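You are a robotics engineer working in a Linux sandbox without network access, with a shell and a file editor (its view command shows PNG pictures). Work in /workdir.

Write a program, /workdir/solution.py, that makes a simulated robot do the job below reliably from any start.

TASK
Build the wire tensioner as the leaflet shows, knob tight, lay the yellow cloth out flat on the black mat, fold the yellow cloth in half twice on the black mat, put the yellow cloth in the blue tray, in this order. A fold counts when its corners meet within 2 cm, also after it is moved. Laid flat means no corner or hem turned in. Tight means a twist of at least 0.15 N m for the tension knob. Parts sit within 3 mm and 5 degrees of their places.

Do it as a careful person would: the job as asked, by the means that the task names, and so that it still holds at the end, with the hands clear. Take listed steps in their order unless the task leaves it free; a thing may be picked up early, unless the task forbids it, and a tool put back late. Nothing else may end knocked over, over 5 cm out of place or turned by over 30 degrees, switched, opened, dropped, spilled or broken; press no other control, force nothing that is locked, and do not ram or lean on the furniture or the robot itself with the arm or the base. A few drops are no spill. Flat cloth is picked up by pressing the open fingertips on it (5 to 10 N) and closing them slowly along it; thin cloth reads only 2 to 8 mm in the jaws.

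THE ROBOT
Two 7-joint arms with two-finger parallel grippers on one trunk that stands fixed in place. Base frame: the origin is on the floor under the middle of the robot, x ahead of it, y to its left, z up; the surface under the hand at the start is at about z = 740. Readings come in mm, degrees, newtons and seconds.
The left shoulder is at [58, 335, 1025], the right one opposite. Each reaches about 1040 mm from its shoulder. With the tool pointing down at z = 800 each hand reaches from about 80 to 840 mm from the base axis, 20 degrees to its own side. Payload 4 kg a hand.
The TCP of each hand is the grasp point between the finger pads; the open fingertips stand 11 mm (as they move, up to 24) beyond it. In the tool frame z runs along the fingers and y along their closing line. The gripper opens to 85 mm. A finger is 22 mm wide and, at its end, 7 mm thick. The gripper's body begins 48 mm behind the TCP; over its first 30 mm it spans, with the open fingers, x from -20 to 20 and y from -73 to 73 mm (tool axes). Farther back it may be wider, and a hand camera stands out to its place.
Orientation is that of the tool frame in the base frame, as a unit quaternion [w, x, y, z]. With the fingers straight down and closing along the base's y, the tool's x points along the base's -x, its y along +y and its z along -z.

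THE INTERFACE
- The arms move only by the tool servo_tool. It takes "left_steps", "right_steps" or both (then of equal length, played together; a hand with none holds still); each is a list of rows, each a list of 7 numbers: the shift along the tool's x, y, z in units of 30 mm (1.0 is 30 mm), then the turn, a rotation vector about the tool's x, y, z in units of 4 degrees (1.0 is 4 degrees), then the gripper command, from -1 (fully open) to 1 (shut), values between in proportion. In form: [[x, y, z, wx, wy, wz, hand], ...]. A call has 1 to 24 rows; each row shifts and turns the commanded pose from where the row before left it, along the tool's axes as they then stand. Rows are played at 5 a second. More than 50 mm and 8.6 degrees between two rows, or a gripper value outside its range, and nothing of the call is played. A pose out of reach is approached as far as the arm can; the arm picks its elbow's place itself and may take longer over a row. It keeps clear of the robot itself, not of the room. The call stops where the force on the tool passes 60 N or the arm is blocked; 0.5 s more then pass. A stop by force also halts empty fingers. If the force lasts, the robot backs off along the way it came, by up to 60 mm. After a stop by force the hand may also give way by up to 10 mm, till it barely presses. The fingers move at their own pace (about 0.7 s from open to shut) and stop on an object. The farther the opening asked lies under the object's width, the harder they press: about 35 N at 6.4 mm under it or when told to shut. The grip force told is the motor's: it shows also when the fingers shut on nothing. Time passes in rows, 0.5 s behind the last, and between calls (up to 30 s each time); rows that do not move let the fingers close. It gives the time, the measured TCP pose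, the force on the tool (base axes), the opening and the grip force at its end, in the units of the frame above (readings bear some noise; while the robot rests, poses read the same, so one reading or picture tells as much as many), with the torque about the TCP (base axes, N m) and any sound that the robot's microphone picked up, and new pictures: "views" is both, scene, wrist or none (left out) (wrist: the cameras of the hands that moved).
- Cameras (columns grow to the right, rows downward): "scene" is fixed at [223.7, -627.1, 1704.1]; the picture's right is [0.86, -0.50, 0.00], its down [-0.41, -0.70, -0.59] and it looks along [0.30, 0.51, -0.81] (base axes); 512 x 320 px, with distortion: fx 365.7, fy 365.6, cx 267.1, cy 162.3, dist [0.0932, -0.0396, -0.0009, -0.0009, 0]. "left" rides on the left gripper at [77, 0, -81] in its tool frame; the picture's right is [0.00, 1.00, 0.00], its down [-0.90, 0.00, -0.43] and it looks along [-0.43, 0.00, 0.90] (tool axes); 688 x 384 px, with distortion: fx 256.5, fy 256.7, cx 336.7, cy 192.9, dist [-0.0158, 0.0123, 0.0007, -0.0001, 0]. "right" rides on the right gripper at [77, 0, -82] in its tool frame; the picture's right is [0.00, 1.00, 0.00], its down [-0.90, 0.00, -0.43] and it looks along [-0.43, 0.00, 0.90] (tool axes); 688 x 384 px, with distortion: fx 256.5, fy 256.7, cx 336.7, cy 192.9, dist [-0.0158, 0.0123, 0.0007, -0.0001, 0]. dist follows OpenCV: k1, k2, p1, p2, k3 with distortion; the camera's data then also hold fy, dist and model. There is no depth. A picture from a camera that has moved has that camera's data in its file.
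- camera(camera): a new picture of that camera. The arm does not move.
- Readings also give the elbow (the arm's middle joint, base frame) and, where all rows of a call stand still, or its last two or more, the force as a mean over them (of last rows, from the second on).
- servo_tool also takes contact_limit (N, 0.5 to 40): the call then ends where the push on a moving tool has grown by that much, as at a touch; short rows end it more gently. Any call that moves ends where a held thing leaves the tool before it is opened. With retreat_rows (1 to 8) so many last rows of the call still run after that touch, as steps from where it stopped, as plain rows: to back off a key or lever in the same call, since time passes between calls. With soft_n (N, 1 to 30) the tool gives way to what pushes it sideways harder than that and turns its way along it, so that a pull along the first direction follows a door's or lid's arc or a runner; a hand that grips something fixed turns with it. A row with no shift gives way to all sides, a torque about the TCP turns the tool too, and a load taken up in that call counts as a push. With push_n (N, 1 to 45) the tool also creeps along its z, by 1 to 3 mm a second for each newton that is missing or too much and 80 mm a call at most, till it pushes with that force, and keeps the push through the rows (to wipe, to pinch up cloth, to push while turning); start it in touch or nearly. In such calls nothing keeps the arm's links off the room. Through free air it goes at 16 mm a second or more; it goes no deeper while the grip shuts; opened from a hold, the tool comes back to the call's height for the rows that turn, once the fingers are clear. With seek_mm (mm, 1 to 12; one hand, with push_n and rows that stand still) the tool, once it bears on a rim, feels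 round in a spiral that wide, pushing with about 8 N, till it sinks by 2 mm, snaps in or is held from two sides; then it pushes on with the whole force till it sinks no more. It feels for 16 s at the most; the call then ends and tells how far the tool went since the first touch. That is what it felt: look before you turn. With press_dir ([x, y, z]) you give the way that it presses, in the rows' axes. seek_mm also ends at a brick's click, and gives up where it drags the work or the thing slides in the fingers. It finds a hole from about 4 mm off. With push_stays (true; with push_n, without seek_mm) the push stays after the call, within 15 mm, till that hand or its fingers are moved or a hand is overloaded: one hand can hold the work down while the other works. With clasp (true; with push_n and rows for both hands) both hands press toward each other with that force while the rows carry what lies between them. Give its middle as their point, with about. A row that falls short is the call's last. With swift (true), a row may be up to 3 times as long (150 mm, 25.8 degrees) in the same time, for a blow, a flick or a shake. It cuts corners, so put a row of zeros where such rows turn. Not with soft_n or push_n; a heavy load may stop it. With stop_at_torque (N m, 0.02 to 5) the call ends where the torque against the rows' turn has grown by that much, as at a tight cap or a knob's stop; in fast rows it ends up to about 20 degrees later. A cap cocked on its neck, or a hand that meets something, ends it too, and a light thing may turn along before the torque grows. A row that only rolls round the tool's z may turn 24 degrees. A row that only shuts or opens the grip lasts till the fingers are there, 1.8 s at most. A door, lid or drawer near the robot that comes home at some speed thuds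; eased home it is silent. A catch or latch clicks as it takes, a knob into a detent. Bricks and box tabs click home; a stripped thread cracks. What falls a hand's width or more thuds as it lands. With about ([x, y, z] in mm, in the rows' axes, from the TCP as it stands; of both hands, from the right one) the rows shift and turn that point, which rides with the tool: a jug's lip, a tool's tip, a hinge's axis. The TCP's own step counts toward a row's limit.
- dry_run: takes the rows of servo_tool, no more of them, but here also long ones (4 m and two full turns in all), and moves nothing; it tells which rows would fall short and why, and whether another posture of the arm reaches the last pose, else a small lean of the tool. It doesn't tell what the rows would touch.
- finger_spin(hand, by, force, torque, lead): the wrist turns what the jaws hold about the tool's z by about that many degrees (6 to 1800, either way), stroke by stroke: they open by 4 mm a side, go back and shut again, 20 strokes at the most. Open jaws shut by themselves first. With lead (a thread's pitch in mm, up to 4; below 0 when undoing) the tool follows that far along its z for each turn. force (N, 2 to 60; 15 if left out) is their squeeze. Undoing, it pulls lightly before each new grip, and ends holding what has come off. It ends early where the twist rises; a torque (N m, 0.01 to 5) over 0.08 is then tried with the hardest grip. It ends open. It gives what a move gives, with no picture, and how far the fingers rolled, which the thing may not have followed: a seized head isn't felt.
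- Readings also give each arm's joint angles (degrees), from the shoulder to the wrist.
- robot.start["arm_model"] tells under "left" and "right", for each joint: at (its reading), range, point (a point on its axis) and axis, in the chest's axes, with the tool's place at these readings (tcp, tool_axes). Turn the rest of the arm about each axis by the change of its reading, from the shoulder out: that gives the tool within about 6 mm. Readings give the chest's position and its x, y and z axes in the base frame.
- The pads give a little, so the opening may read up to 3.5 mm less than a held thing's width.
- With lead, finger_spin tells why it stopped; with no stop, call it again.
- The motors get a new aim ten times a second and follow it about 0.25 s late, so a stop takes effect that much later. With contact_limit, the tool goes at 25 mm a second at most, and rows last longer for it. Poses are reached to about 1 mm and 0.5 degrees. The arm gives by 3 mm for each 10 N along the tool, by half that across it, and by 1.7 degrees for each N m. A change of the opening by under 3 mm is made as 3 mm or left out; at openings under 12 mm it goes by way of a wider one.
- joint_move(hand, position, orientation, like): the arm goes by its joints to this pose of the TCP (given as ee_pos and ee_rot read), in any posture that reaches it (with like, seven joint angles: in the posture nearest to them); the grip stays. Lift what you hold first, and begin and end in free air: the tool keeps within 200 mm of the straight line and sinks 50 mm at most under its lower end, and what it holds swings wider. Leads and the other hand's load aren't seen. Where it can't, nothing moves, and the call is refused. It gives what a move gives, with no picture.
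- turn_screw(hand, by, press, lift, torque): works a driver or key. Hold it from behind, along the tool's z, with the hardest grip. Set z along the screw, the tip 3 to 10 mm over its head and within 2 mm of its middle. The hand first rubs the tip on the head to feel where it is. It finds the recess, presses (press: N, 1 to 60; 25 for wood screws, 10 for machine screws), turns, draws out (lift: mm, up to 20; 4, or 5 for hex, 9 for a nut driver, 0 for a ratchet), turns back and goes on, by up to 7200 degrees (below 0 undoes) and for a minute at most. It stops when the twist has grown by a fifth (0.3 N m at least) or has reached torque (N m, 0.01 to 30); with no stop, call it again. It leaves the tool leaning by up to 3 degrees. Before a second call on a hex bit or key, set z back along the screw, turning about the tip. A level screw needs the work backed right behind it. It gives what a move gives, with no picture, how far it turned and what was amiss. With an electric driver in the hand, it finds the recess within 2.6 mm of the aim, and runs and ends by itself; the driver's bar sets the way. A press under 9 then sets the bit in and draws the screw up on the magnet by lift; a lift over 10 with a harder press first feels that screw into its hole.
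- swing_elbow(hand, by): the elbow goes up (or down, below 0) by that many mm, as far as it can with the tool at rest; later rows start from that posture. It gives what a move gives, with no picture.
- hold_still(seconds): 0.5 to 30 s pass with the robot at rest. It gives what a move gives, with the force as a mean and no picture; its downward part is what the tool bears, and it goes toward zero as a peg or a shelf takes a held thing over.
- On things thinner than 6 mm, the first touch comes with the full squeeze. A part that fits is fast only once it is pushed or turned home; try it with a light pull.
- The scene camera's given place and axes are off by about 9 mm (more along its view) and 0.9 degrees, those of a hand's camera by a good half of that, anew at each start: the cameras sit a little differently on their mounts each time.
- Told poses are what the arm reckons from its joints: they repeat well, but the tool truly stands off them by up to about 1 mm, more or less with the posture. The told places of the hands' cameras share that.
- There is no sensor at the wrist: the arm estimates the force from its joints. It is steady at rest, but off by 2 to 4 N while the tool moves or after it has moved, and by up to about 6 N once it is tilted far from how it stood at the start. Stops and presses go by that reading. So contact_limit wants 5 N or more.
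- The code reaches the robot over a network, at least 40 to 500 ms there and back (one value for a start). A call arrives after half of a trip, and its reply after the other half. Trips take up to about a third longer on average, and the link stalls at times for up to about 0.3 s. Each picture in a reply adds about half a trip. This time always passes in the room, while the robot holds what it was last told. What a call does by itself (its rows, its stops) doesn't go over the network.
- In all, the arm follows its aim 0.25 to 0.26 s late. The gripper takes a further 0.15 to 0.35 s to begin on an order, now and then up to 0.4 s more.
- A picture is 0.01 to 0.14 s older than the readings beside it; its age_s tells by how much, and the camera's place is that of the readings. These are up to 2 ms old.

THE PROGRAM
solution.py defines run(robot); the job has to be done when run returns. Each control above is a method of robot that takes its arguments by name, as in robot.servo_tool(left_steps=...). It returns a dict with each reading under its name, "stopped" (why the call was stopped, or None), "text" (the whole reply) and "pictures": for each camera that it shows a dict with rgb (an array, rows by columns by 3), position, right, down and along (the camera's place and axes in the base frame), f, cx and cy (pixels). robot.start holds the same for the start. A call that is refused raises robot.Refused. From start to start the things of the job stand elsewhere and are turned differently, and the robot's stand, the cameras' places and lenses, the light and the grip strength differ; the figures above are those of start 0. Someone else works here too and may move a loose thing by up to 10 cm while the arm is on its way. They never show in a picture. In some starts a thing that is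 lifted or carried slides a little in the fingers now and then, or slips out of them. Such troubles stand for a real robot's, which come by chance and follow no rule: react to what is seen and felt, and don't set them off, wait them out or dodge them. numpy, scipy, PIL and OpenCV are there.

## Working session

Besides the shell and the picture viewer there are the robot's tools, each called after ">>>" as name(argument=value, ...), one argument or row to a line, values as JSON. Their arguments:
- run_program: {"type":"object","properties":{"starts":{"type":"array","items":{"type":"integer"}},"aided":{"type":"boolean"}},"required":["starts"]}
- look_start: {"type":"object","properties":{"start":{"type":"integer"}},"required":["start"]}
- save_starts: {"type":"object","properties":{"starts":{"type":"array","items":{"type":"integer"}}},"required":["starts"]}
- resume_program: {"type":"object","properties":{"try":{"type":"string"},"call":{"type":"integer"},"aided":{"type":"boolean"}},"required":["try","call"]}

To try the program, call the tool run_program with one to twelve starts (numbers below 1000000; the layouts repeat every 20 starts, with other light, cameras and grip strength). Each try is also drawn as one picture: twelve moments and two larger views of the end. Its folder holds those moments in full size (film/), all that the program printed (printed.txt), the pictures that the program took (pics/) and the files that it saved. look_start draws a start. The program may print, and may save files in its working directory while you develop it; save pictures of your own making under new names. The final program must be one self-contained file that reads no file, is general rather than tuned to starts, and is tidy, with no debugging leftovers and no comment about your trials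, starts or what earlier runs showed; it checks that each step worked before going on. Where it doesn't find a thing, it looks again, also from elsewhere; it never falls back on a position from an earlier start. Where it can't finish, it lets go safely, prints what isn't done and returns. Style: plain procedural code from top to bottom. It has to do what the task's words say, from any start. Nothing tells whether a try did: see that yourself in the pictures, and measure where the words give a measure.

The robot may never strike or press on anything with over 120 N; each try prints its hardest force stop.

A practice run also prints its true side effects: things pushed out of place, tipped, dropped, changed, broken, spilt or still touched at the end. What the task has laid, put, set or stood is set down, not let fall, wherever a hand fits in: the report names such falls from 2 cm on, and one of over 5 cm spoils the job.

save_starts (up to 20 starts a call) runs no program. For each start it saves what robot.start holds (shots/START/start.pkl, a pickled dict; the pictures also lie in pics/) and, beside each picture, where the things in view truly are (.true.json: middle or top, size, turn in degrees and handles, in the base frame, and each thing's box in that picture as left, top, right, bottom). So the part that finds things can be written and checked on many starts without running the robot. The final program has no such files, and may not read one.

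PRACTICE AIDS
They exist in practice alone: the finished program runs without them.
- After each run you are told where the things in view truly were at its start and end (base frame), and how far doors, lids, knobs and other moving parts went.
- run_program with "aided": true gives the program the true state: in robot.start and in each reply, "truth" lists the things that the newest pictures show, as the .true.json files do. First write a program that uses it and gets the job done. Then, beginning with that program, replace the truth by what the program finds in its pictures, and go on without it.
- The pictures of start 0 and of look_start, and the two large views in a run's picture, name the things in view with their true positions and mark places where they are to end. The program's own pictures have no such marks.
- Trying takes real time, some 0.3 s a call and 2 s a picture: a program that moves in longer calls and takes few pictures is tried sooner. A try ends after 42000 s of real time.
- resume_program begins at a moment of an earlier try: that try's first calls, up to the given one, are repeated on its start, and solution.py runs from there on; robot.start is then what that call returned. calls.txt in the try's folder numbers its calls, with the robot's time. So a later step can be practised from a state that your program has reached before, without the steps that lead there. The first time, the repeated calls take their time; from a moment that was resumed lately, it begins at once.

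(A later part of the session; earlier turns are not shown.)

```bash
cd /workdir/dev; cat p5_cloth.py p6_handling.py
```

```text
# ---------------------------------------------------------------- seeing the cloth

LONG_SIDE, SHORT_SIDE = 340.0, 300.0


def yellow_in(picture, centre, half, z):
    """Where a top view shows the cloth's colour, where it is valid, and the place of each of its pixels."""
    rgb, valid, origin = top_view(picture, centre, half, z)
    places = origin + np.moveaxis(np.indices(valid.shape), 0, -1)
    red, green, blue = np.moveaxis(blur(rgb, 0.7) + 4, -1, 0)
    wood = world["wood"] + 4
    yellower = green - blue * wood[1] / wood[2]
    yellow = (yellower > 0.08 * green) & (ndimage.maximum_filter(yellower, 5) > 0.2 * green) & (green - blue > 15)
    warm = (red - blue > 0.25 * red) & (red - blue > 15) & (within_rectangle(places, world["mat"]) > 5)
    past_blur = red - blue > 0.35 * ndimage.maximum_filter(red - blue, 5)
    return (yellow | warm) & past_blur & (red > green) & valid, valid, places


def cloth_in(pictures, centre, half, height=1.0):
    """The outline of the cloth, each spot taken from the nearest camera that sees it; None if there is hardly any."""
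    yellow, nearest = False, np.inf
    for picture in pictures:
        seen, valid, places = yellow_in(picture, centre, half, world["mat_z"] + height)
        away = np.where(valid, np.linalg.norm(places - picture["position"][:2], axis=-1), np.inf)
        yellow, nearest = np.where(away < nearest, seen, yellow), np.minimum(away, nearest)
    patch = largest(closed(opened(yellow, 1), 3))
    return outline_of(patch, places[0, 0]) if patch.sum() > 2500 else None


def area_of(outline):
    return cv2.contourArea(np.float32(outline))


def outline_of(patch, origin):
    """Points a millimetre apart round a patch, anticlockwise."""
    points = max(cv2.findContours(np.uint8(patch), cv2.RETR_EXTERNAL, cv2.CHAIN_APPROX_NONE)[0], key=len)[:, 0, ::-1]
    points = ndimage.gaussian_filter1d(points + origin, 1.5, axis=0, mode="wrap")
    if cv2.contourArea(np.float32(points), oriented=True) < 0:
        points = points[::-1]
    points = np.vstack([points, points[:1]])
    run = np.append(0, np.cumsum(np.linalg.norm(np.diff(points, axis=0), axis=1)))
    return np.column_stack([np.interp(np.arange(0, run[-1], 1.0), run, points[:, k]) for k in (0, 1)])


def tips_of(outline):
    """The outline's pointed places, each with how much it looks like a corner of the cloth lying flat (0 to 1)."""
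    ahead, behind = np.roll(outline, -22, 0) - outline, np.roll(outline, 22, 0) - outline
    angles = np.degrees(np.angle((behind @ [1, 1j]) / (ahead @ [1, 1j]))) % 360
    tips = []
    for index in np.flatnonzero((angles < 130) & (angles == ndimage.minimum_filter1d(angles, 45, mode="wrap"))):
        sides, middles, crooked = [], [], 0.0
        for way in (1, -1):
            points = outline.take(index + way * np.arange(5, 45), 0, mode="wrap")
            _, spread, axes = np.linalg.svd(points - points.mean(0), full_matrices=False)
            sides.append(axes[0] * np.sign(axes[0] @ (points[-1] - points[0])))
            middles.append(points.mean(0))
            crooked += spread[1] / np.sqrt(len(points))
        angle = (bearing(sides[1]) - bearing(sides[0])) % 360
        run = np.linalg.lstsq(np.column_stack([sides[0], -sides[1]]), middles[1] - middles[0], rcond=None)[0]
        blunt = np.linalg.norm(outline - middles[0] - run[0] * sides[0], axis=1).min()
        doubt = (max(angle - 95, 0) / 15) ** 2 + (max(80 - angle, 0) / 50) ** 2 + (max(blunt - 2, 0) / 8) ** 2 + (crooked / 3) ** 2
        tips.append({"at": outline[index], "index": index, "angle": angle, "blunt": blunt, "score": 1 / (1 + doubt),
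                     "inward": unit(unit(ahead[index]) + unit(behind[index]))})
    return tips


def stretch_of(outline, first, last):
    """The outline from one tip on to another."""
    return outline.take(first["index"] + np.arange((last["index"] - first["index"]) % len(outline) + 1), 0, mode="wrap")


def inward_of(stretch):
    """The direction from a stretch of outline into the cloth."""
    return heading(bearing(stretch[-1] - stretch[0]) + 90)


def corners_of(outline):
    """The four outermost points of an outline that is taken for a rectangle: near right, far right, far left, near left."""
    angle = wrap(cv2.minAreaRect(np.float32(outline))[2], 90)
    return np.array([outline[np.argmax(outline @ heading(angle - 135 + 90 * k))] for k in range(4)])


def sides_of(outline):
    """The distances between those corners: right, far, left and near side."""
    corners = corners_of(outline)
    return np.linalg.norm(np.roll(corners, -1, 0) - corners, axis=1)


def full_sides(outline):
    """The cloth's own depth and width as it lies."""
    sides = sides_of(outline)
    return np.array((LONG_SIDE, SHORT_SIDE) if sides[0] + sides[2] > sides[1] + sides[3] else (SHORT_SIDE, LONG_SIDE))


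def corners_show(outline, blunt):
    """Whether all four corners are square and no blunter than this."""
    tips = [tip for tip in tips_of(outline) if 65 < tip["angle"] < 112 and tip["blunt"] < blunt]
    return all(any(distance(tip["at"], corner) < 8 for tip in tips) for corner in corners_of(outline))


def deepest_dent(outline):
    """How far the outline draws in from the lines between its corners."""
    frame = np.float32(corners_of(outline))
    return max(cv2.pointPolygonTest(frame, (float(x), float(y)), True) for x, y in outline[::3])


def lies_flat(outline):
    """Whether the outline is that of the whole cloth, with every corner and every hem out."""
    lacking = np.tile(full_sides(outline), 2) - sides_of(outline)
    log("flat?", lacking, corners_show(outline, 6), round(deepest_dent(outline), 1), round(area_of(outline) / LONG_SIDE / SHORT_SIDE, 3), [round(t["blunt"], 1) for t in tips_of(outline)])
    return (corners_show(outline, 7) and lacking.max() < 12 and deepest_dent(outline) < 13
            and area_of(outline) > 0.955 * LONG_SIDE * SHORT_SIDE)


def on_mat(outline):
    return within_rectangle(outline, world["mat"]).min() > -2


def look_at_mat():
    """Look down on the mat with both hands. Returns the cloth's outline, or None."""
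    poses = {}
    for hand in HANDS:
        arm[hand]["grip"] = -1.0
        xy = (min(world["mat"]["middle"][0], 560), world["mat"]["middle"][1] + 10 + 100 * SIDE[hand])
        poses[hand] = viewing_pose(xy, world["table"] + 380, 90 * SIDE[hand], 10)
    if not cross_over(poses, over_stud(), step=48, within=15) or any(map(contorted, HANDS)):
        for hand in HANDS:
            park(hand)
        cross_over(poses, over_stud(), step=48, within=15)
    return cloth_in([shoot(hand) for hand in HANDS], world["mat"]["middle"], 330)


# ---------------------------------------------------------------- handling the cloth

PINCH_GAP, PINCH_INSET, PINCH_FORCE = 48.0, 12, 9.0


def pinch_from(place, direction, share=1.0, gap=PINCH_GAP):
    """A pinch with one fingertip at this place and the other a gap away; share is how much of the way the first one sweeps."""
    return {"at": place + gap / 2 * unit(direction), "line": bearing(direction), "gap": gap, "share": share}


def pinch_along_hem(stretch, inward):
    """A pinch that gathers the corner at the start of a stretch of outline along its hem."""
    along = unit(stretch[PINCH_INSET + 48] - stretch[PINCH_INSET])
    return pinch_from(stretch[PINCH_INSET] + 9 * unit(inward - along * (inward @ along)), along)


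def pinch_across_tip(outline, index, gap=PINCH_GAP):
    """A pinch that takes a point of the outline from both sides."""
    before, after = outline.take([index - 35, index + 35], 0, mode="wrap")
    across = unit(after - before)
    inward = heading(bearing(across) + 90)
    middle = (before + after) / 2
    middle = middle + max(20 - (middle - outline[index]) @ inward, 0) * inward
    return pinch_from(middle - gap / 2 * across, across, 0.5, gap)


def room_at(xy, yaw, gap):
    """The least distance from a hand that works on the mat here to the things that stand round it."""
    low, tall = foot_obstacles()
    return room_for_hand(xy, yaw, gap, low + [(world["rims"], 8)], tall + [(world["leaflet"], -35)])


def fit_hand(hand, pinch, turn, goal):
    """The pinch with a yaw at which this hand can make it and then bring it, turned by so much, to the goal; or None."""
    options = []
    for yaw in np.arange(-540, 540, 180) + (pinch["line"] + 90) % 180:
        strain = max(abs(yaw - middle_yaw(hand, pinch["at"])), abs(yaw + turn - middle_yaw(hand, goal)))
        room = room_at(pinch["at"], yaw, pinch["gap"])
        if strain < 163 and room > 4 and reaches(hand, tip_pose(hand, pinch["at"], 0, yaw, level=True)):
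            room = min(room, *(room_at(goal + (x, 0), yaw + turn, pinch["gap"]) for x in (-40, 0, 40)))
            options.append((strain + 4 * max(25 - room, 0), yaw))
    return dict(pinch, yaw=min(options)[1]) if options else None


def sweep_jaws(pinches, opening, force):
    """Shut or open the jaws slowly with the fingertips pressed on the cloth, each finger going its share of the way."""
    steps = {}
    for hand, pinch in pinches.items():
        shares = np.concatenate([np.zeros(3), np.linspace(0, 1, 12), [1]])
        gaps = (pinch["gap"] + 6) * shares if opening else pinch["gap"] * (1 - shares)
        drift = (pinch["share"] - 0.5) * np.sign(heading(pinch["line"]) @ heading(pinch["yaw"] + 90))
        steps[hand + "_steps"] = [[0.0, float(drift * (before - gap) / 30), 0.0, 0.0, 0.0, 0.0, grip_for(gap)]
                                  for before, gap in zip(gaps, gaps[1:])]
        arm[hand]["grip"] = grip_for(gaps[-1])
    if note(bot.servo_tool(**steps, push_n=force))["stopped"]:
        set_jaws({hand: pinch["gap"] * opening for hand, pinch in pinches.items()}, 5)


def gripping(hands):
    return all(0.6 < arm[hand]["gap"] < 30 for hand in hands)


def hover(pinches, height):
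    for hand, pinch in pinches.items():
        arm[hand]["grip"] = grip_for(pinch["gap"])
    poses = {hand: tip_pose(hand, pinch["at"], height, pinch["yaw"], level=True) for hand, pinch in pinches.items()}
    return cross_over(poses, over_stud(), step=48)


def pinch_up(pinches, above=28):
    """Press the open fingertips on the cloth and shut them along it. Returns whether every hand has hold of it."""
    if not hover(pinches, above):
        log("hover missed", [(arm[h]["pose"], pinches[h]) for h in pinches])
        return False
    follow({hand: [tip_pose(hand, pinch["at"], 1, pinch["yaw"], level=True)] for hand, pinch in pinches.items()}, 5, contact_limit=8)
    sweep_jaws(pinches, False, PINCH_FORCE)
    log("pinched", [(h, arm[h]["gap"], arm[h]["pose"].round()) for h in pinches])
    return gripping(pinches)


def carry(stations, step):
    """Take the held cloth through these stations, each a pose for every hand. Returns whether they all still hold it."""
    hands = list(stations[0])
    for _ in range(4):
        if not follow({hand: [poses[hand] for poses in stations] for hand in hands}, step) or not gripping(hands):
            break
        stations = stations[np.argmin([miss(hands[0], poses[hands[0]]) for poses in stations]):]
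    if max(miss(h, stations[-1][h]) for h in hands) > 12: log("short", [(stations[-1][h].round(), arm[h]["pose"].round(), arm[h]["joints"].round()) for h in hands], DBG["reply"]["text"].split("time_s")[0][:200])
    return gripping(hands)


def let_go():
    """Set down on the mat whatever the hands still hold, and open them."""
    holders = [hand for hand in HANDS if gripping([hand])]
    if len(holders) == 1 and arm[holders[0]]["pose"][2] > world["mat_z"] + 50:
        hand = holders[0]
        other = HANDS[hand == "left"]
        park(other)
        drape(hand, arm[hand]["pose"][3], arm[hand]["pose"][2] - world["mat_z"])
    elif holders:
        follow({hand: [tip_pose(hand, arm[hand]["pose"], 8, arm[hand]["pose"][3])] for hand in holders}, 20, contact_limit=8)
    set_jaws({hand: 60 for hand in HANDS})


# ---------------------------------------------------------------- laying the cloth out flat

def drape_line(hand):
    """Where this hand ends when it drapes the cloth across the mat, and the direction in which it goes."""
    middle = world["mat"]["middle"]
    return np.array([min(middle[0] + 150, 700), middle[1] + 10 + 130 * SIDE[hand]]), heading(38 * SIDE[hand])


def drape(hand, yaw, length):
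    """Let the cloth hang from one hand and trail it out over the mat, so that its lowest corner ends up showing."""
    end, way = drape_line(hand)
    run = min(length + 110, 500)
    here = arm[hand]["pose"]
    lifted = [tip_pose(hand, here, 150, here[3]), tip_pose(hand, (here[:2] + end - run * way) / 2, length, (here[3] + yaw) / 2)]
    lifted = [pose for pose in lifted if pose[2] > here[2]]
    stations = [(run, length), (run - 45, length - 25), (45, 45), (0, 6)]
    carry([{hand: pose} for pose in lifted + [tip_pose(hand, end - back * way, height, yaw) for back, height in stations]], 35)
    world["last held"] = [end]
    set_jaws({hand: 50})


def heap_in(picture, centre, half):
    """The outline of the heap of cloth in this picture, or None."""
    outline = cloth_in([picture], centre, half, 20)
    return outline if outline is not None and area_of(outline) > 6000 else None


def note_rims(picture):
    """Add the pale or blue things that stand beside the mat to those that the fingers keep off."""
    rgb, valid, origin = top_view(picture, world["mat"]["middle"] + (120, 220), 320, world["table"] + 35, 3.0)
    points = origin + 3.0 * np.argwhere(valid & (rgb[..., 2] > 0.75 * rgb[..., 0] + 10))
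    on_table = on_level(picture, project(picture, with_z(points, world["table"] + 35)), world["table"])
    world["rims"] = np.vstack([world["rims"], points[within_rectangle(on_table, world["mat"]) < -8]])


def find_heap():
    """Look over the table for the cloth. Returns the hand on its side, and its outline."""
    for hand, y in (("left", 340), ("left", 120), ("left", 540), ("right", -150), ("right", -400)):
        xy = np.array([min(world["mat"]["middle"][0], 540), world["mat"]["middle"][1] + y])
        arm[hand]["grip"] = -1.0
        park(HANDS[hand == "left"])
        travel(hand, viewing_pose(xy, world["table"] + 440, 90 * SIDE[hand], 10), over_stud(), step=48, within=15)
        picture = shoot(hand)
        note_rims(picture)
        heap = heap_in(picture, xy + (80, 0), 400)
        if heap is not None:
            return hand, heap
    raise Trouble("the yellow cloth was not found")


def corner_pinch(hand, heap, inset):
    """Look from straight above at the heap's near corner on the mat's side. Returns a pinch on it, or None."""
    which = 0 if hand == "left" else 3
    for _ in range(4):
        corner = corners_of(heap)[which]
        yaw = wrist_yaws(hand, corner, bearing(heap.mean(0) - corner) + 90 * SIDE[hand], 360.0) or [180 * SIDE[hand]]
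        travel(hand, viewing_pose(corner, world["table"] + 270, yaw[0], 15), over_stud(), step=48, within=15)
        heap = heap_in(shoot(hand), corner, 300)
        if heap is None:
            return None
        corners = corners_of(heap)
        if distance(corners[which], corner) < 20:
            inward = unit(corners[which - 2] - corners[which])
            pinch = pinch_from(corners[which] + inset * inward, inward, gap=38)
            return dict(pinch, yaw=yaw[0] + wrap(pinch["line"] + 90 - yaw[0], 180))
    return None


def fetch_cloth():
    """Pinch the heap by a corner and tow it out over the mat, so that the hems beside that corner come to lie straight."""
    for attempt in range(8):
        hand, heap = find_heap()
        pinch = corner_pinch(hand, heap, 20 + 7 * attempt)
        if pinch is None:
            continue
        if pinch_up({hand: pinch}, 60):
            start = pinch["at"]
            end = np.array([min(world["mat"]["middle"][0] + 20, 560), world["mat"]["middle"][1] - 150 * SIDE[hand]])
            turn = wrap(bearing(start - end) - pinch["line"])
            stations = ((0, 60), (0.12, 130), (0.55, 130), (0.9, 40), (1, 6))
            if carry([{hand: tip_pose(hand, start + share * (end - start), height, pinch["yaw"] + min(2 * share, 1) * turn)}
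                      for share, height in stations], 25):
                set_jaws({hand: 50})
                return
        let_go()
    raise Trouble("the yellow cloth could not be picked up")


def cloth_middle(depth, width, way):
    """Where the middle of a cloth this deep and wide should lie: on the mat, with room ahead of the hem that is held."""
    mat = world["mat"]
    play = np.maximum((mat["sides"] - (depth, width)) / 2 - 16, 0)
    wanted = (min(mat["middle"][0] + way * (150 - depth / 2), 560), max(mat["middle"][1] + 15, 30))
    return np.clip(wanted, mat["middle"] - play, mat["middle"] + play)


def plan_spread(pinches, inward, depth, ridges=False):
    """Share two pinches out between the hands, so that the cloth, which lies inward of them, can be laid along x; or None.

    With ridges, the pinches gather the cloth along the direction in which it is laid."""
    for first, second in sorted((pinches, pinches[::-1]), key=lambda pair: -pair[0]["at"][1]):
        turn = wrap(90 - bearing(first["at"] - second["at"]))
        way = -np.sign(heading(bearing(inward) + turn)[0])
        middle = cloth_middle(depth, LONG_SIDE + SHORT_SIDE - depth, way) if depth >= SHORT_SIDE else cloth_middle(360, 400, 0)
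        fitted = {hand: fit_hand(hand, pinch, turn, middle + (way * (depth / 2 - 30), 150 * SIDE[hand]))
                  for hand, pinch in zip(HANDS, (first, second))}
        if abs(turn) < 115 and all(fitted.values()):
            return {"pinches": fitted, "turn": turn, "way": way, "middle": middle, "depth": depth, "ridges": ridges}
    return None


def pair_poses(middle, half, turn, height, yaws, level=False, lean=(0.0, 0.0)):
    """Poses for both hands, half this far to either side of a middle; unturned, the left one lies toward +y."""
    return {hand: tip_pose(hand, middle + half * heading(turn + 90 * SIDE[hand]), height, yaws[hand] + turn, level, lean) for hand in HANDS}


def held_pair():
    """The middle between both hands' fingertips, half their distance, how far the pair is turned, and their yaws if it were not."""
    left, right = [(arm[hand]["pose"][:3] + tip_reach(0) * axes_of(arm[hand]["pose"])[:, 2])[:2] for hand in HANDS]
    turn = wrap(bearing(left - right) - 90)
    return (left + right) / 2, distance(left, right) / 2, turn, {hand: arm[hand]["pose"][3] - turn for hand in HANDS}


def lift_pair(goal, goal_turn, height, taut):
    """Raise the cloth between both hands and bring it, hanging free, over the goal. Returns whether they still hold it.

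    If it slips from one hand before it has left the mat, the other lays it back."""
    middle, half, turn, yaws = held_pair()
    via = (middle + world["mat"]["middle"]) / 2 if distance(middle, goal) > 150 else middle
    count, lying = int(abs(goal_turn - turn) // 25) + 1, pair_poses(middle, half, turn, 6, yaws)
    half += taut
    stations = [pair_poses((middle + via) / 2, half, turn, 0.45 * height, yaws), pair_poses(via, half, turn, height, yaws)]
    for share in np.arange(1, count + 1) / count:
        stations.append(pair_poses(via + share * (goal - via), half, turn + share * (goal_turn - turn), height, yaws))
    if carry(stations, 35):
        return True
    if arm["left"]["pose"][2] < world["mat_z"] + 0.85 * height:
        follow({hand: [lying[hand]] for hand in HANDS}, 25)
    return False


def draw_taut(height, longest):
    """Draw the hands apart, at most this far, till the cloth pulls. Returns half the distance at which it is just taut."""
    middle, half, turn, yaws = held_pair()
    if 2 * half < longest:
        follow({hand: [pose] for hand, pose in pair_poses(middle, longest / 2, turn, height, yaws).items()}, 4, contact_limit=5)
    log("taut", round(half), round(held_pair()[1]), round(longest / 2), [(arm[h]["force"][1], arm[h]["gap"]) for h in HANDS])
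    return max(held_pair()[1] - 8, half)


def spread(job):
    """Lift the cloth by two pinches, touch it down on a shallow slope and trail it out over the mat.

    Returns whether it was held by the ends of a diagonal."""
    pinches, depth, ridges, forward = job["pinches"], job["depth"], job["ridges"], np.array([job["way"], 0.0])
    limit = 175 if job["way"] > 0 else world["mat"]["middle"][0] + 222
    start = job["middle"] - min(job["way"] * (job["middle"][0] - limit), depth / 2 + 110) * forward
    hanging = depth - PINCH_GAP - 7 if ridges else min(depth + 31, LONG_SIDE - 9)
    taut = np.clip((LONG_SIDE + SHORT_SIDE - depth - 14 - distance(*(pinch["at"] for pinch in pinches.values()))) / 2, 0, 20)
    if not (pinch_up(pinches) and lift_pair(start, 0, hanging + 16, taut if ridges else 0)):
        let_go()
        return False
    _, half, _, yaws = held_pair()
    if ridges:
        yaws = {hand: yaw + wrap(90 - yaw, 180) for hand, yaw in yaws.items()}
    else:
        beyond = sum(PINCH_INSET + PINCH_GAP if pinch["share"] == 1 else 22 for pinch in pinches.values())
        half = draw_taut(hanging + 16, np.hypot(LONG_SIDE, SHORT_SIDE) - beyond - 30)
        depth = 240 if 2 * half + beyond > 385 else LONG_SIDE if 2 * half + beyond < 318 else SHORT_SIDE
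        hanging = depth - 9
        log("span", round(2 * half + beyond), job["depth"], depth)
    end = job["middle"] + (hanging - depth / 2) * forward
    while half > 80 and min(room_at(end - back * forward + (0, SIDE[hand] * half), yaws[hand], PINCH_GAP)
                            for hand in HANDS for back in (0, 50)) < 6:
        half -= 10

    def poses(stations):
        return [pair_poses(end - back * forward, half, 0, height, yaws, height < 50, lean_toward(forward, lean))
                for back, height, lean in stations]

    run = distance(start, end)
    trailing = poses([(run, hanging + 16, 0), (0.9 * hanging + 0.1 * run, hanging - 14, 0), (55, 45, 0), (0, 28, 0)])
    landing = poses([(0, 24, 25), (4, 7, 25), (7, 5, 12), (7, 4, 0)] if ridges else [(-4, 3, 0)])
    if not (carry(trailing, 25) and carry(landing, 8)):
        let_go()
        return False
    sweep_jaws(pinches, True, 3)
    world["last held"] = [end + (depth - hanging) * forward + (0, SIDE[hand] * half) for hand in HANDS]
    return depth < SHORT_SIDE


def press_and_draw(spots, shifts):
    """Press each hand's shut fingers on a spot of the cloth and draw it along the mat."""
    pinches = {hand: fit_hand(hand, {"at": spots[hand], "line": bearing(shifts[hand]), "gap": 0}, 0, spots[hand] + shifts[hand])
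               for hand in HANDS}
    if all(pinches.values()) and hover(pinches, 28):
        follow({hand: [tip_pose(hand, spots[hand], 1, pinches[hand]["yaw"], level=True)] for hand in HANDS}, 5, contact_limit=8)
        paths = {hand: [arm[hand]["pose"]] * 3 + [arm[hand]["pose"] + np.pad(shifts[hand], (0, 4))] for hand in HANDS}
        follow(paths, 4, push_n=6)
    else: log("hover missed in draw", pinches)


def pull_hem(outline, far):
    """Press the shut fingers on both corners of the far or the near hem and draw the slack out of the cloth."""
    corners = corners_of(outline)
    ends = corners[[2, 1]] if far else corners[[3, 0]]
    across = unit(ends[0] - ends[1])
    outward = heading(bearing(across) + (-90 if far else 90))
    lacking = np.maximum(np.tile(full_sides(outline), 2) - sides_of(outline) - 4, 0)
    room = world["mat"]["sides"][0] / 2 - ((ends - world["mat"]["middle"]) @ outward).max()
    overhang = max(8 - within_rectangle(corners[[3, 0]] if far else corners[[2, 1]], world["mat"]).min(), 0)
    pull = np.clip(lacking[::2].max() + 25 + overhang, 8, max(room - 10, 8)) * outward
    widen = min(lacking[1 if far else 3] / 2 + 2, 15) * across
    spots = {hand: end - 11 * outward - 14 * SIDE[hand] * across for hand, end in zip(HANDS, ends)}
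    press_and_draw(spots, {hand: pull + SIDE[hand] * widen for hand in HANDS})


def just_held(tip):
    return any(distance(tip["at"], place) < 75 for place in world["last held"])


def hem_spread(outline, tips):
    """The spread by the stretch of outline that looks most like a whole hem, or None."""
    jobs = []
    wide_open = area_of(outline) > 0.7 * LONG_SIDE * SHORT_SIDE
    for first in tips:
        for last in tips:
            stretch = stretch_of(outline, first, last)
            chord = distance(first["at"], last["at"])
            if not (170 < chord < LONG_SIDE + 15 and len(stretch) < min(1.6 * chord, LONG_SIDE + 40)):
                continue
            inward = inward_of(stretch)
            length = min((LONG_SIDE, SHORT_SIDE), key=lambda side: abs(side - len(stretch) + 3))
            bulge = -((stretch - stretch[0]) @ inward).min()
            score = 1 / (1 + ((length - len(stretch)) / 50) ** 2 + (bulge / 25) ** 2)
            ridges = wide_open and chord > length - 45 and all(65 < tip["angle"] < 115 and tip["blunt"] < 10 for tip in (first, last))
            pinches = []
            for tip, way in ((first, 1), (last, -1)):
                score *= np.sqrt(tip["score"]) * (0.65 if just_held(tip) else 1.0)
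                hem, side = (outline.take(tip["index"] + sense * np.arange(70), 0, mode="wrap") for sense in (way, -way))
                if ridges:
                    pinches.append(pinch_along_hem(side, hem[-1] - hem[0]))
                elif distance(hem[60], side[60]) < 62:
                    pinches.append(pinch_across_tip(outline, tip["index"]))
                else:
                    pinches.append(pinch_along_hem(hem, inward))
            job = plan_spread(pinches, inward, LONG_SIDE + SHORT_SIDE - length, ridges)
            if job:
                jobs.append(dict(job, score=score * (1 - abs(job["turn"]) / 1000)))
    return max(jobs, key=lambda job: job["score"], default=None)


def diagonal_spread(outline):
    """The spread by the two ends of the cloth if it lies stretched out from corner to corner, or None."""
    apart = np.linalg.norm(outline[::3, None] - outline[None, ::3], axis=-1)
    ends = 3 * np.array(np.unravel_index(apart.argmax(), apart.shape))
    if apart.max() < 365:
        return None
    across = heading(bearing(outline[ends[0]] - outline[ends[1]]) + 90)
    pinches = [pinch_across_tip(outline, end) for end in ends]
    return plan_spread(pinches, across * -np.sign(across[0]), 240) or plan_spread(pinches, across * np.sign(across[0]), 240)


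def drape_by_tip(outline, tips, skip):
    """Drape the cloth from one of its tips, the most corner-like but for so many. Returns whether a hand could get at one."""
    tips = [tip for tip in tips if not just_held(tip)] or tips
    tips = sorted(tips, key=lambda tip: -tip["score"])
    for tip in tips[skip % len(tips):] + tips if tips else []:
        for hand in HANDS:
            end, way = drape_line(hand)
            turn = wrap(bearing(-way) - bearing(tip["inward"]))
            pinch = fit_hand(hand, pinch_across_tip(outline, tip["index"]), turn, end)
            if pinch:
                park(HANDS[hand == "left"])
                if pinch_up({hand: pinch}):
                    drape(hand, pinch["yaw"] + turn, 440)
                else:
                    let_go()
                return True
    return False


def lay_flat():
    """Work the cloth open on the mat till it lies flat. Returns its outline.

    Draped from a corner it shows the opposite one; spread by both it is a triangle; spread by a hem it opens."""
    best_share, stalls, drapes, triangle, pulls = 0.0, 0, 0, False, []
    for _ in range(ROUNDS):
        outline = look_at_mat()
        tlog("VIEW")
        if outline is None or np.mean(within_rectangle(outline, world["mat"]) > -25) < 0.5:
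            fetch_cloth()
            continue
        share = area_of(outline) / LONG_SIDE / SHORT_SIDE
        if share > 0.8: log("true", *flatness())
        if share > 0.8 and lies_flat(outline) and on_mat(outline):
            return outline
        if share > 0.8 and pulls and corners_show(outline, 9):
            log("pull", pulls)
            pull_hem(outline, pulls.pop())
            continue
        stalls = 0 if share > best_share + 0.02 else stalls + 1
        best_share = max(best_share, share)
        tips = tips_of(outline)
        hem = hem_spread(outline, tips)
        diagonal = None if triangle or share > 0.6 else diagonal_spread(outline)
        least = 0.03 if triangle or share > 0.6 else 0.6 if diagonal else 0.4
        job = hem if hem and hem["score"] > least else diagonal
        log("choice", round(share, 2), stalls, hem and round(hem["score"], 2), bool(diagonal), job and (job is hem, round(job["turn"]), job["way"], job["depth"], job["ridges"]))
        if job and stalls < (8 if share > 0.8 else 3):
            triangle, pulls = spread(job), [job["way"] < 0, job["way"] > 0]
            continue
        if not drape_by_tip(outline, tips, drapes // 3):
            fetch_cloth()
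        best_share, stalls, drapes, triangle, pulls = 0.0, 0, drapes + 1, False, []
    raise Trouble("the cloth does not lie flat")
```

```bash
cd /workdir/dev; cat c22.py; echo ----; cat dbg.py; echo ---; cat st.py; ls /workdir; ls /workdir/* -d | head -50
```

```text
def rel():
    c = tcloth()[0]; order = np.argsort(c[:, 2]); return (c[order] - c[order[0]]).round().astype(int).tolist()
def stack(outline, tag):
    c = corners_of(outline); park("left"); closeups("right", c[1], bearing(c[1] - c[3]) - 25, tag)
def cloth_job():
    outline = lay_flat(); log("FLAT"); outline = square_up(outline); log("FLAT", lies_flat(outline))
    if not first_fold(outline): return log("FAIL fold1")
    outline = look_at_mat(); tlog("FOLD1"); ok = is_folded(outline, (150, 340), (9, 16)); log("CHECK1", ok)
    if area_of(outline) > 0.62 * 340 * 300: return
    if not second_fold(outline): return log("FAIL fold2")
    outline = look_at_mat(); tlog("FOLD2"); ok = is_folded(outline, (150, 163), (14, 12)); log("CHECK2", ok, apart()["max"])
    stack(outline, "stack")
    c = corners_of(outline); mid = world["mat"]["middle"]; end = np.array([c[:, 0].mean(), mid[1] + 110])
    travel("right", viewing_pose(c[:2].mean(0) + (0, -90), world["table"] + 300, -90, 55), over_stud(), step=48, within=15)
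    if not move_packet(outline, end, heading(90), ((250, 152, 0), (165, 122, 12), (65, 45, 25), (30, 18, 25), (0, 7, 25))): return log("FAIL relay")
    outline = look_at_mat(); tlog("RELAID"); ok = is_folded(outline, (150, 163), (14, 12)); log("CHECK3", ok, apart()["max"])
    stack(outline, "stack")
    if not put_in_tray(outline): return log("FAIL tray")
    find_tray(); tlog("TRAY"); log("END", apart()["max"])
def run(robot):
    global ROUNDS, FACE_DEPTH, LAND, CREASE_DEPTH
    v = variant(robot)
    ROUNDS, (FACE_DEPTH, LAND), CREASE_DEPTH = 12, ((28, -12), (19, -12), (22, -30))[v % 3], (22, 30)[v // 3 % 2]
    begin(robot); log("DONE variant", FACE_DEPTH, LAND, CREASE_DEPTH); survey(); search_table(False); park("right")
    try:
        fetch_cloth(); cloth_job()
    except Trouble as e: log("TROUBLE", e)
    let_go(); park("left"); park("right")
----


# ---------------------------------------------------------------- dev only
import pickle, time
np.set_printoptions(precision=1, suppress=True, linewidth=200)
DBG = {"n": 0, "truth": {}, "t0": time.time(), "time": 0}
_note = note
def note(reply):
    DBG["time"] = reply.get("time_s", DBG["time"]); DBG["reply"] = reply
    odd = [k + ":" + str(v) for k, v in reply.items() if "sound" in k or "hear" in k]
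    if reply.get("stopped") and "torque grew" not in reply["stopped"] and "force on the tool changed" not in reply["stopped"]: odd.append(reply["stopped"])
    if odd: log("!!", *odd)
    return _note(reply)
def truth_of(reply):
    t = reply.get("truth") or []
    if isinstance(t, dict): t = t["things"]
    T = {}
    for x in t: T.setdefault(x["name"], []).append(x)
    DBG["truth"].update(T)
    return T
_shoot = shoot
class _Tap:
    def __init__(s, r): s.r = r; s.Refused = r.Refused; s.start = r.start
    def __getattr__(s, k): return getattr(s.r, k)
    def camera(s, camera):
        DBG["cam"] = s.r.camera(camera=camera); return DBG["cam"]
def begin(robot):
    global bot
    bot = _Tap(robot); note(robot.start)
    if "left" in robot.start.get("pictures", {}) and "right" in robot.start["pictures"]: note_cameras(robot.start)
def shoot(hand, tag=""):
    picture = _shoot(hand); reply = DBG["cam"]
    import inspect
    DBG["n"] += 1
    name = "s%03d_%s_%s" % (DBG["n"], hand[0], tag or inspect.stack()[1].function)
    T = truth_of(reply)
    meta = {k: v for k, v in picture.items() if k != "rgb"}
    pickle.dump({"pic": meta, "truth": T, "arm": arm, "world": world, "time": DBG["time"]}, open(name + ".pkl", "wb"))
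    cv2.imwrite(name + ".png", picture["rgb"][..., ::-1])
    return picture
def log(*a):
    with open("log.txt", "a") as f: print("[%.0f|%.0f|s%d]" % (DBG["time"], time.time() - DBG["t0"], DBG["n"]), *a, file=f)
def tcloth():
    c = DBG["truth"].get("yellow cloth", [None])[0]
    return c and (np.array(c["own_corners"]), c["lies_open"], c["top_z"])
---
# st.py RUN sNNN [RUN sNNN ...]: states for resume_program, chosen by the robot's time
import sys,glob,pickle,base64
S={}
for run,s in zip(sys.argv[1::2],sys.argv[2::2]):
    f=glob.glob(f'/workdir/runs/{run}/{s}*.pkl')[0]; d=pickle.load(open(f,'rb'))
    S[d['time']]=(d['arm'],d['world'])
    L=[l.split() for l in open(f'/workdir/runs/{run}/calls.txt') if l[0].isdigit()]
    print(run,d['time'],[l[:3] for l in L if abs(float(l[1])-d['time'])<0.7])
open('/workdir/dev/state.py','w').write('''
def restore(robot):
    import base64
    begin(robot); S = pickle.loads(base64.b64decode(%r))
    t = rest()["time_s"]; a, w = S[min(S, key=lambda k: abs(k - t))]
    for h in HANDS: arm[h].update(a[h])
    world.update(w); rest()
'''%base64.b64encode(pickle.dumps(S)))
__pycache__
dev
pics
runs
shots
solution.py
start0
tmp
/workdir/__pycache__
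/workdir/dev
/workdir/pics
/workdir/runs
/workdir/shots
/workdir/solution.py
/workdir/start0
/workdir/tmp
```

```bash
cd /workdir/dev; ls ../runs/061_start62/*.png | xargs -n1 basename | tr '\n' ' '; cat ../runs/061_start62/log.txt | cut -c1-220; cat full.py zs.py
```

```text
film.png s001_l_run.png s002_r_run.png s003_l_look_at_end.png s004_l_under.png s005_l_slid.png s006_l_shut.png s007_l_flip.png s008_r_flip.png s009_l_flip.png s010_r_flip.png s011_l_flip.png s012_r_flip.png s013_l_flip.png s014_r_flip.png s015_l_flip.png s016_r_flip.png s017_r_look_at_end.png s018_l_over.png s019_r_end.png s020_l_end.png s021_r_off.png s022_l_look_at_mat.png s023_r_look_at_mat.png [231|576|s0] V {'along': 22, 'trail': 5, 'depth': 24, 'two': True, 'short': 22}
[243|597|s2] edge True 6.5
[248|618|s3] raised [593, -106, 743] [[4, 9, 2], [-31, -331, 4], [-38, -335, 0]] tip [[17, 107, -135], [10, 103, -139]] max 347 open 0.47 top 852.0 gap [85.2, 1.9]
[248|618|s3] [array([527.7, 217.7]), array([452.3, 164.2])]
[255|643|s3] [469.6 198.  784.  227.8 -49.9  -3.5] True True
[258|661|s5] slid [593, -106, 743] [[3, 9, 2], [-20, -326, 14], [-29, -333, 10]] tip [[35, -31, -5], [25, -38, -9]] max 344 open 0.48 top 852.0 gap [30.5, 1.9]
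[260|671|s6] shut [591, -97, 743] [[3, 8, 2], [-18, -313, 21], [-27, -321, 15]] tip [[37, -18, 11], [28, -26, 5]] max 331 open 0.47 top 851.0 gap [2.4, 1.9]
[262|682|s7] flip [583, -105, 743] [[2, 9, 1], [29, -264, 89], [20, -277, 92]] tip [[37, -2, 21], [27, -15, 24]] max 301 open 0.41 top 843.0 gap [2.4, 2.9]
[264|692|s9] flip [583, -105, 743] [[2, 9, 1], [29, -202, 110], [19, -215, 120]] tip [[37, 9, 18], [27, -4, 28]] max 255 open 0.35 top 865.0 gap [2.4, 2.9]
[266|699|s10] !! stopped in row 3 (right hand): the held thing left the tool; the commanded pose is now the measured one
[266|699|s10] short [(array([563.,  16., 867., 186.,  25.,   3.]), array([558.,  61., 862., 186.,  22.,   3.]), array([ 55.,  61.,  48.,  57., -21.,  86., -24.])), (array([447.,  -4., 867., -84.,  27., -19.]), array([442
[266|700|s11] flip [583, -105, 743] [[2, 9, 1], [29, -167, 114], [20, -180, 125]] tip [[37, 10, 18], [27, -3, 29]] max 227 open 0.33 top 869.0 gap [2.4, 0.0]
[269|713|s13] flip [583, -105, 743] [[2, 10, 1], [28, -59, 85], [19, -73, 94]] tip [[36, 8, 20], [27, -6, 29]] max 126 open 0.28 top 840.0 gap [2.4, 0.0]
[271|722|s15] flip [583, -105, 743] [[1, 10, 1], [29, -19, 57], [19, -36, 65]] tip [[36, 9, 21], [26, -8, 29]] max 81 open 0.28 top 811.0 gap [2.4, 0.0]
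[277|752|s16] posture right [ -77.4   38.1 -102.    98.5   36.7   90.4   62.7] [ 379.3 -430.6 1057.6  -90.1    0.5   -0. ]
[284|782|s18] over [583, -105, 743] [[1, 10, 1], [29, -19, 56], [19, -36, 65]] tip [[37, 9, 20], [26, -8, 29]] max 81 open 0.28 top 811.0 gap [2.4, 85.2]
[284|782|s18] end [array([ 584.8, -112.8]), array([ 434.1, -100.6])]
[286|791|s19] end [583, -106, 743] [[1, 11, 2], [13, -1, 28], [5, -24, 37]] tip [[34, 14, 19], [26, -8, 28]] max 50 open 0.27 top 784.0 gap [2.4, 85.2]
[293|808|s21] off [583, -107, 743] [[1, 10, 1], [11, 19, 0], [8, 19, 9]] tip [[34, 0, -50], [31, 0, -41]] max 22 open 0.28 top 768.0 gap [39.6, 85.2]
[300|814|s23] FOLD2 [583, -107, 743] [[1, 10, 1], [11, 19, 0], [8, 19, 9]] tip [[16, 347, -268], [13, 347, -259]] max 22 open 0.28 top 768.0 gap [85.2, 85.2]
# full.py RUN cols scale names...: whole pictures
exec(open('/workdir/dev/off.py').read())
ims=[]; sc=float(sys.argv[3])
for run in sys.argv[1].split(','):
  for f in sorted(glob.glob(f'/workdir/runs/{run}/s[0-9]*.png')):
    if any(o in os.path.basename(f) for o in sys.argv[4:]):
        im=cv2.resize(cv2.imread(f),None,fx=sc,fy=sc,interpolation=cv2.INTER_CUBIC if sc>1 else cv2.INTER_AREA); cv2.putText(im,run[:3]+run[9:]+' '+os.path.basename(f)[:-4],(3,14),0,0.5,(0,255,255),1); ims.append(im)
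mont(ims,'/workdir/tmp/m.png',int(sys.argv[2]))
# zs.py RUN[,RUN] cols half zoom names...: pictures cropped round the true corners
exec(open('/workdir/dev/off.py').read())
ims=[]; H=int(sys.argv[3]); Z=float(sys.argv[4])
for run in sys.argv[1].split(','):
  for f in sorted(glob.glob(f'/workdir/runs/{run}*/s[0-9]*.png')):
    if any(o in os.path.basename(f) for o in sys.argv[5:]):
        p=load(f,True)
        if 'yellow cloth' not in p['truth']: continue
        c=np.array(p['truth']['yellow cloth'][0]['own_corners']); q=project(p,c); m=np.median(q,0).astype(int)
        im=bgr(cv2.resize(cv2.getRectSubPix(p['rgb'],(2*H,2*H),tuple(map(float,np.clip(m,0,(687,383))))),None,fx=Z,fy=Z,interpolation=cv2.INTER_CUBIC))
        for k in q: cv2.circle(im,tuple(int(v) for v in (k-np.clip(m,0,(687,383))+H)*Z),2,(255,0,255),-1)
        cv2.putText(im,f.split('runs/')[1].replace('_start',' ')[:-4],(3,14),0,0.45,(0,255,255),1); ims.append(im)
mont(ims,'/workdir/tmp/m.png',int(sys.argv[2]))
```

```bash
cd /workdir/dev; python3 full.py 061_start62 2 1 s004 s006 s015 s018 s020 s019
```

```text
(no output)
```

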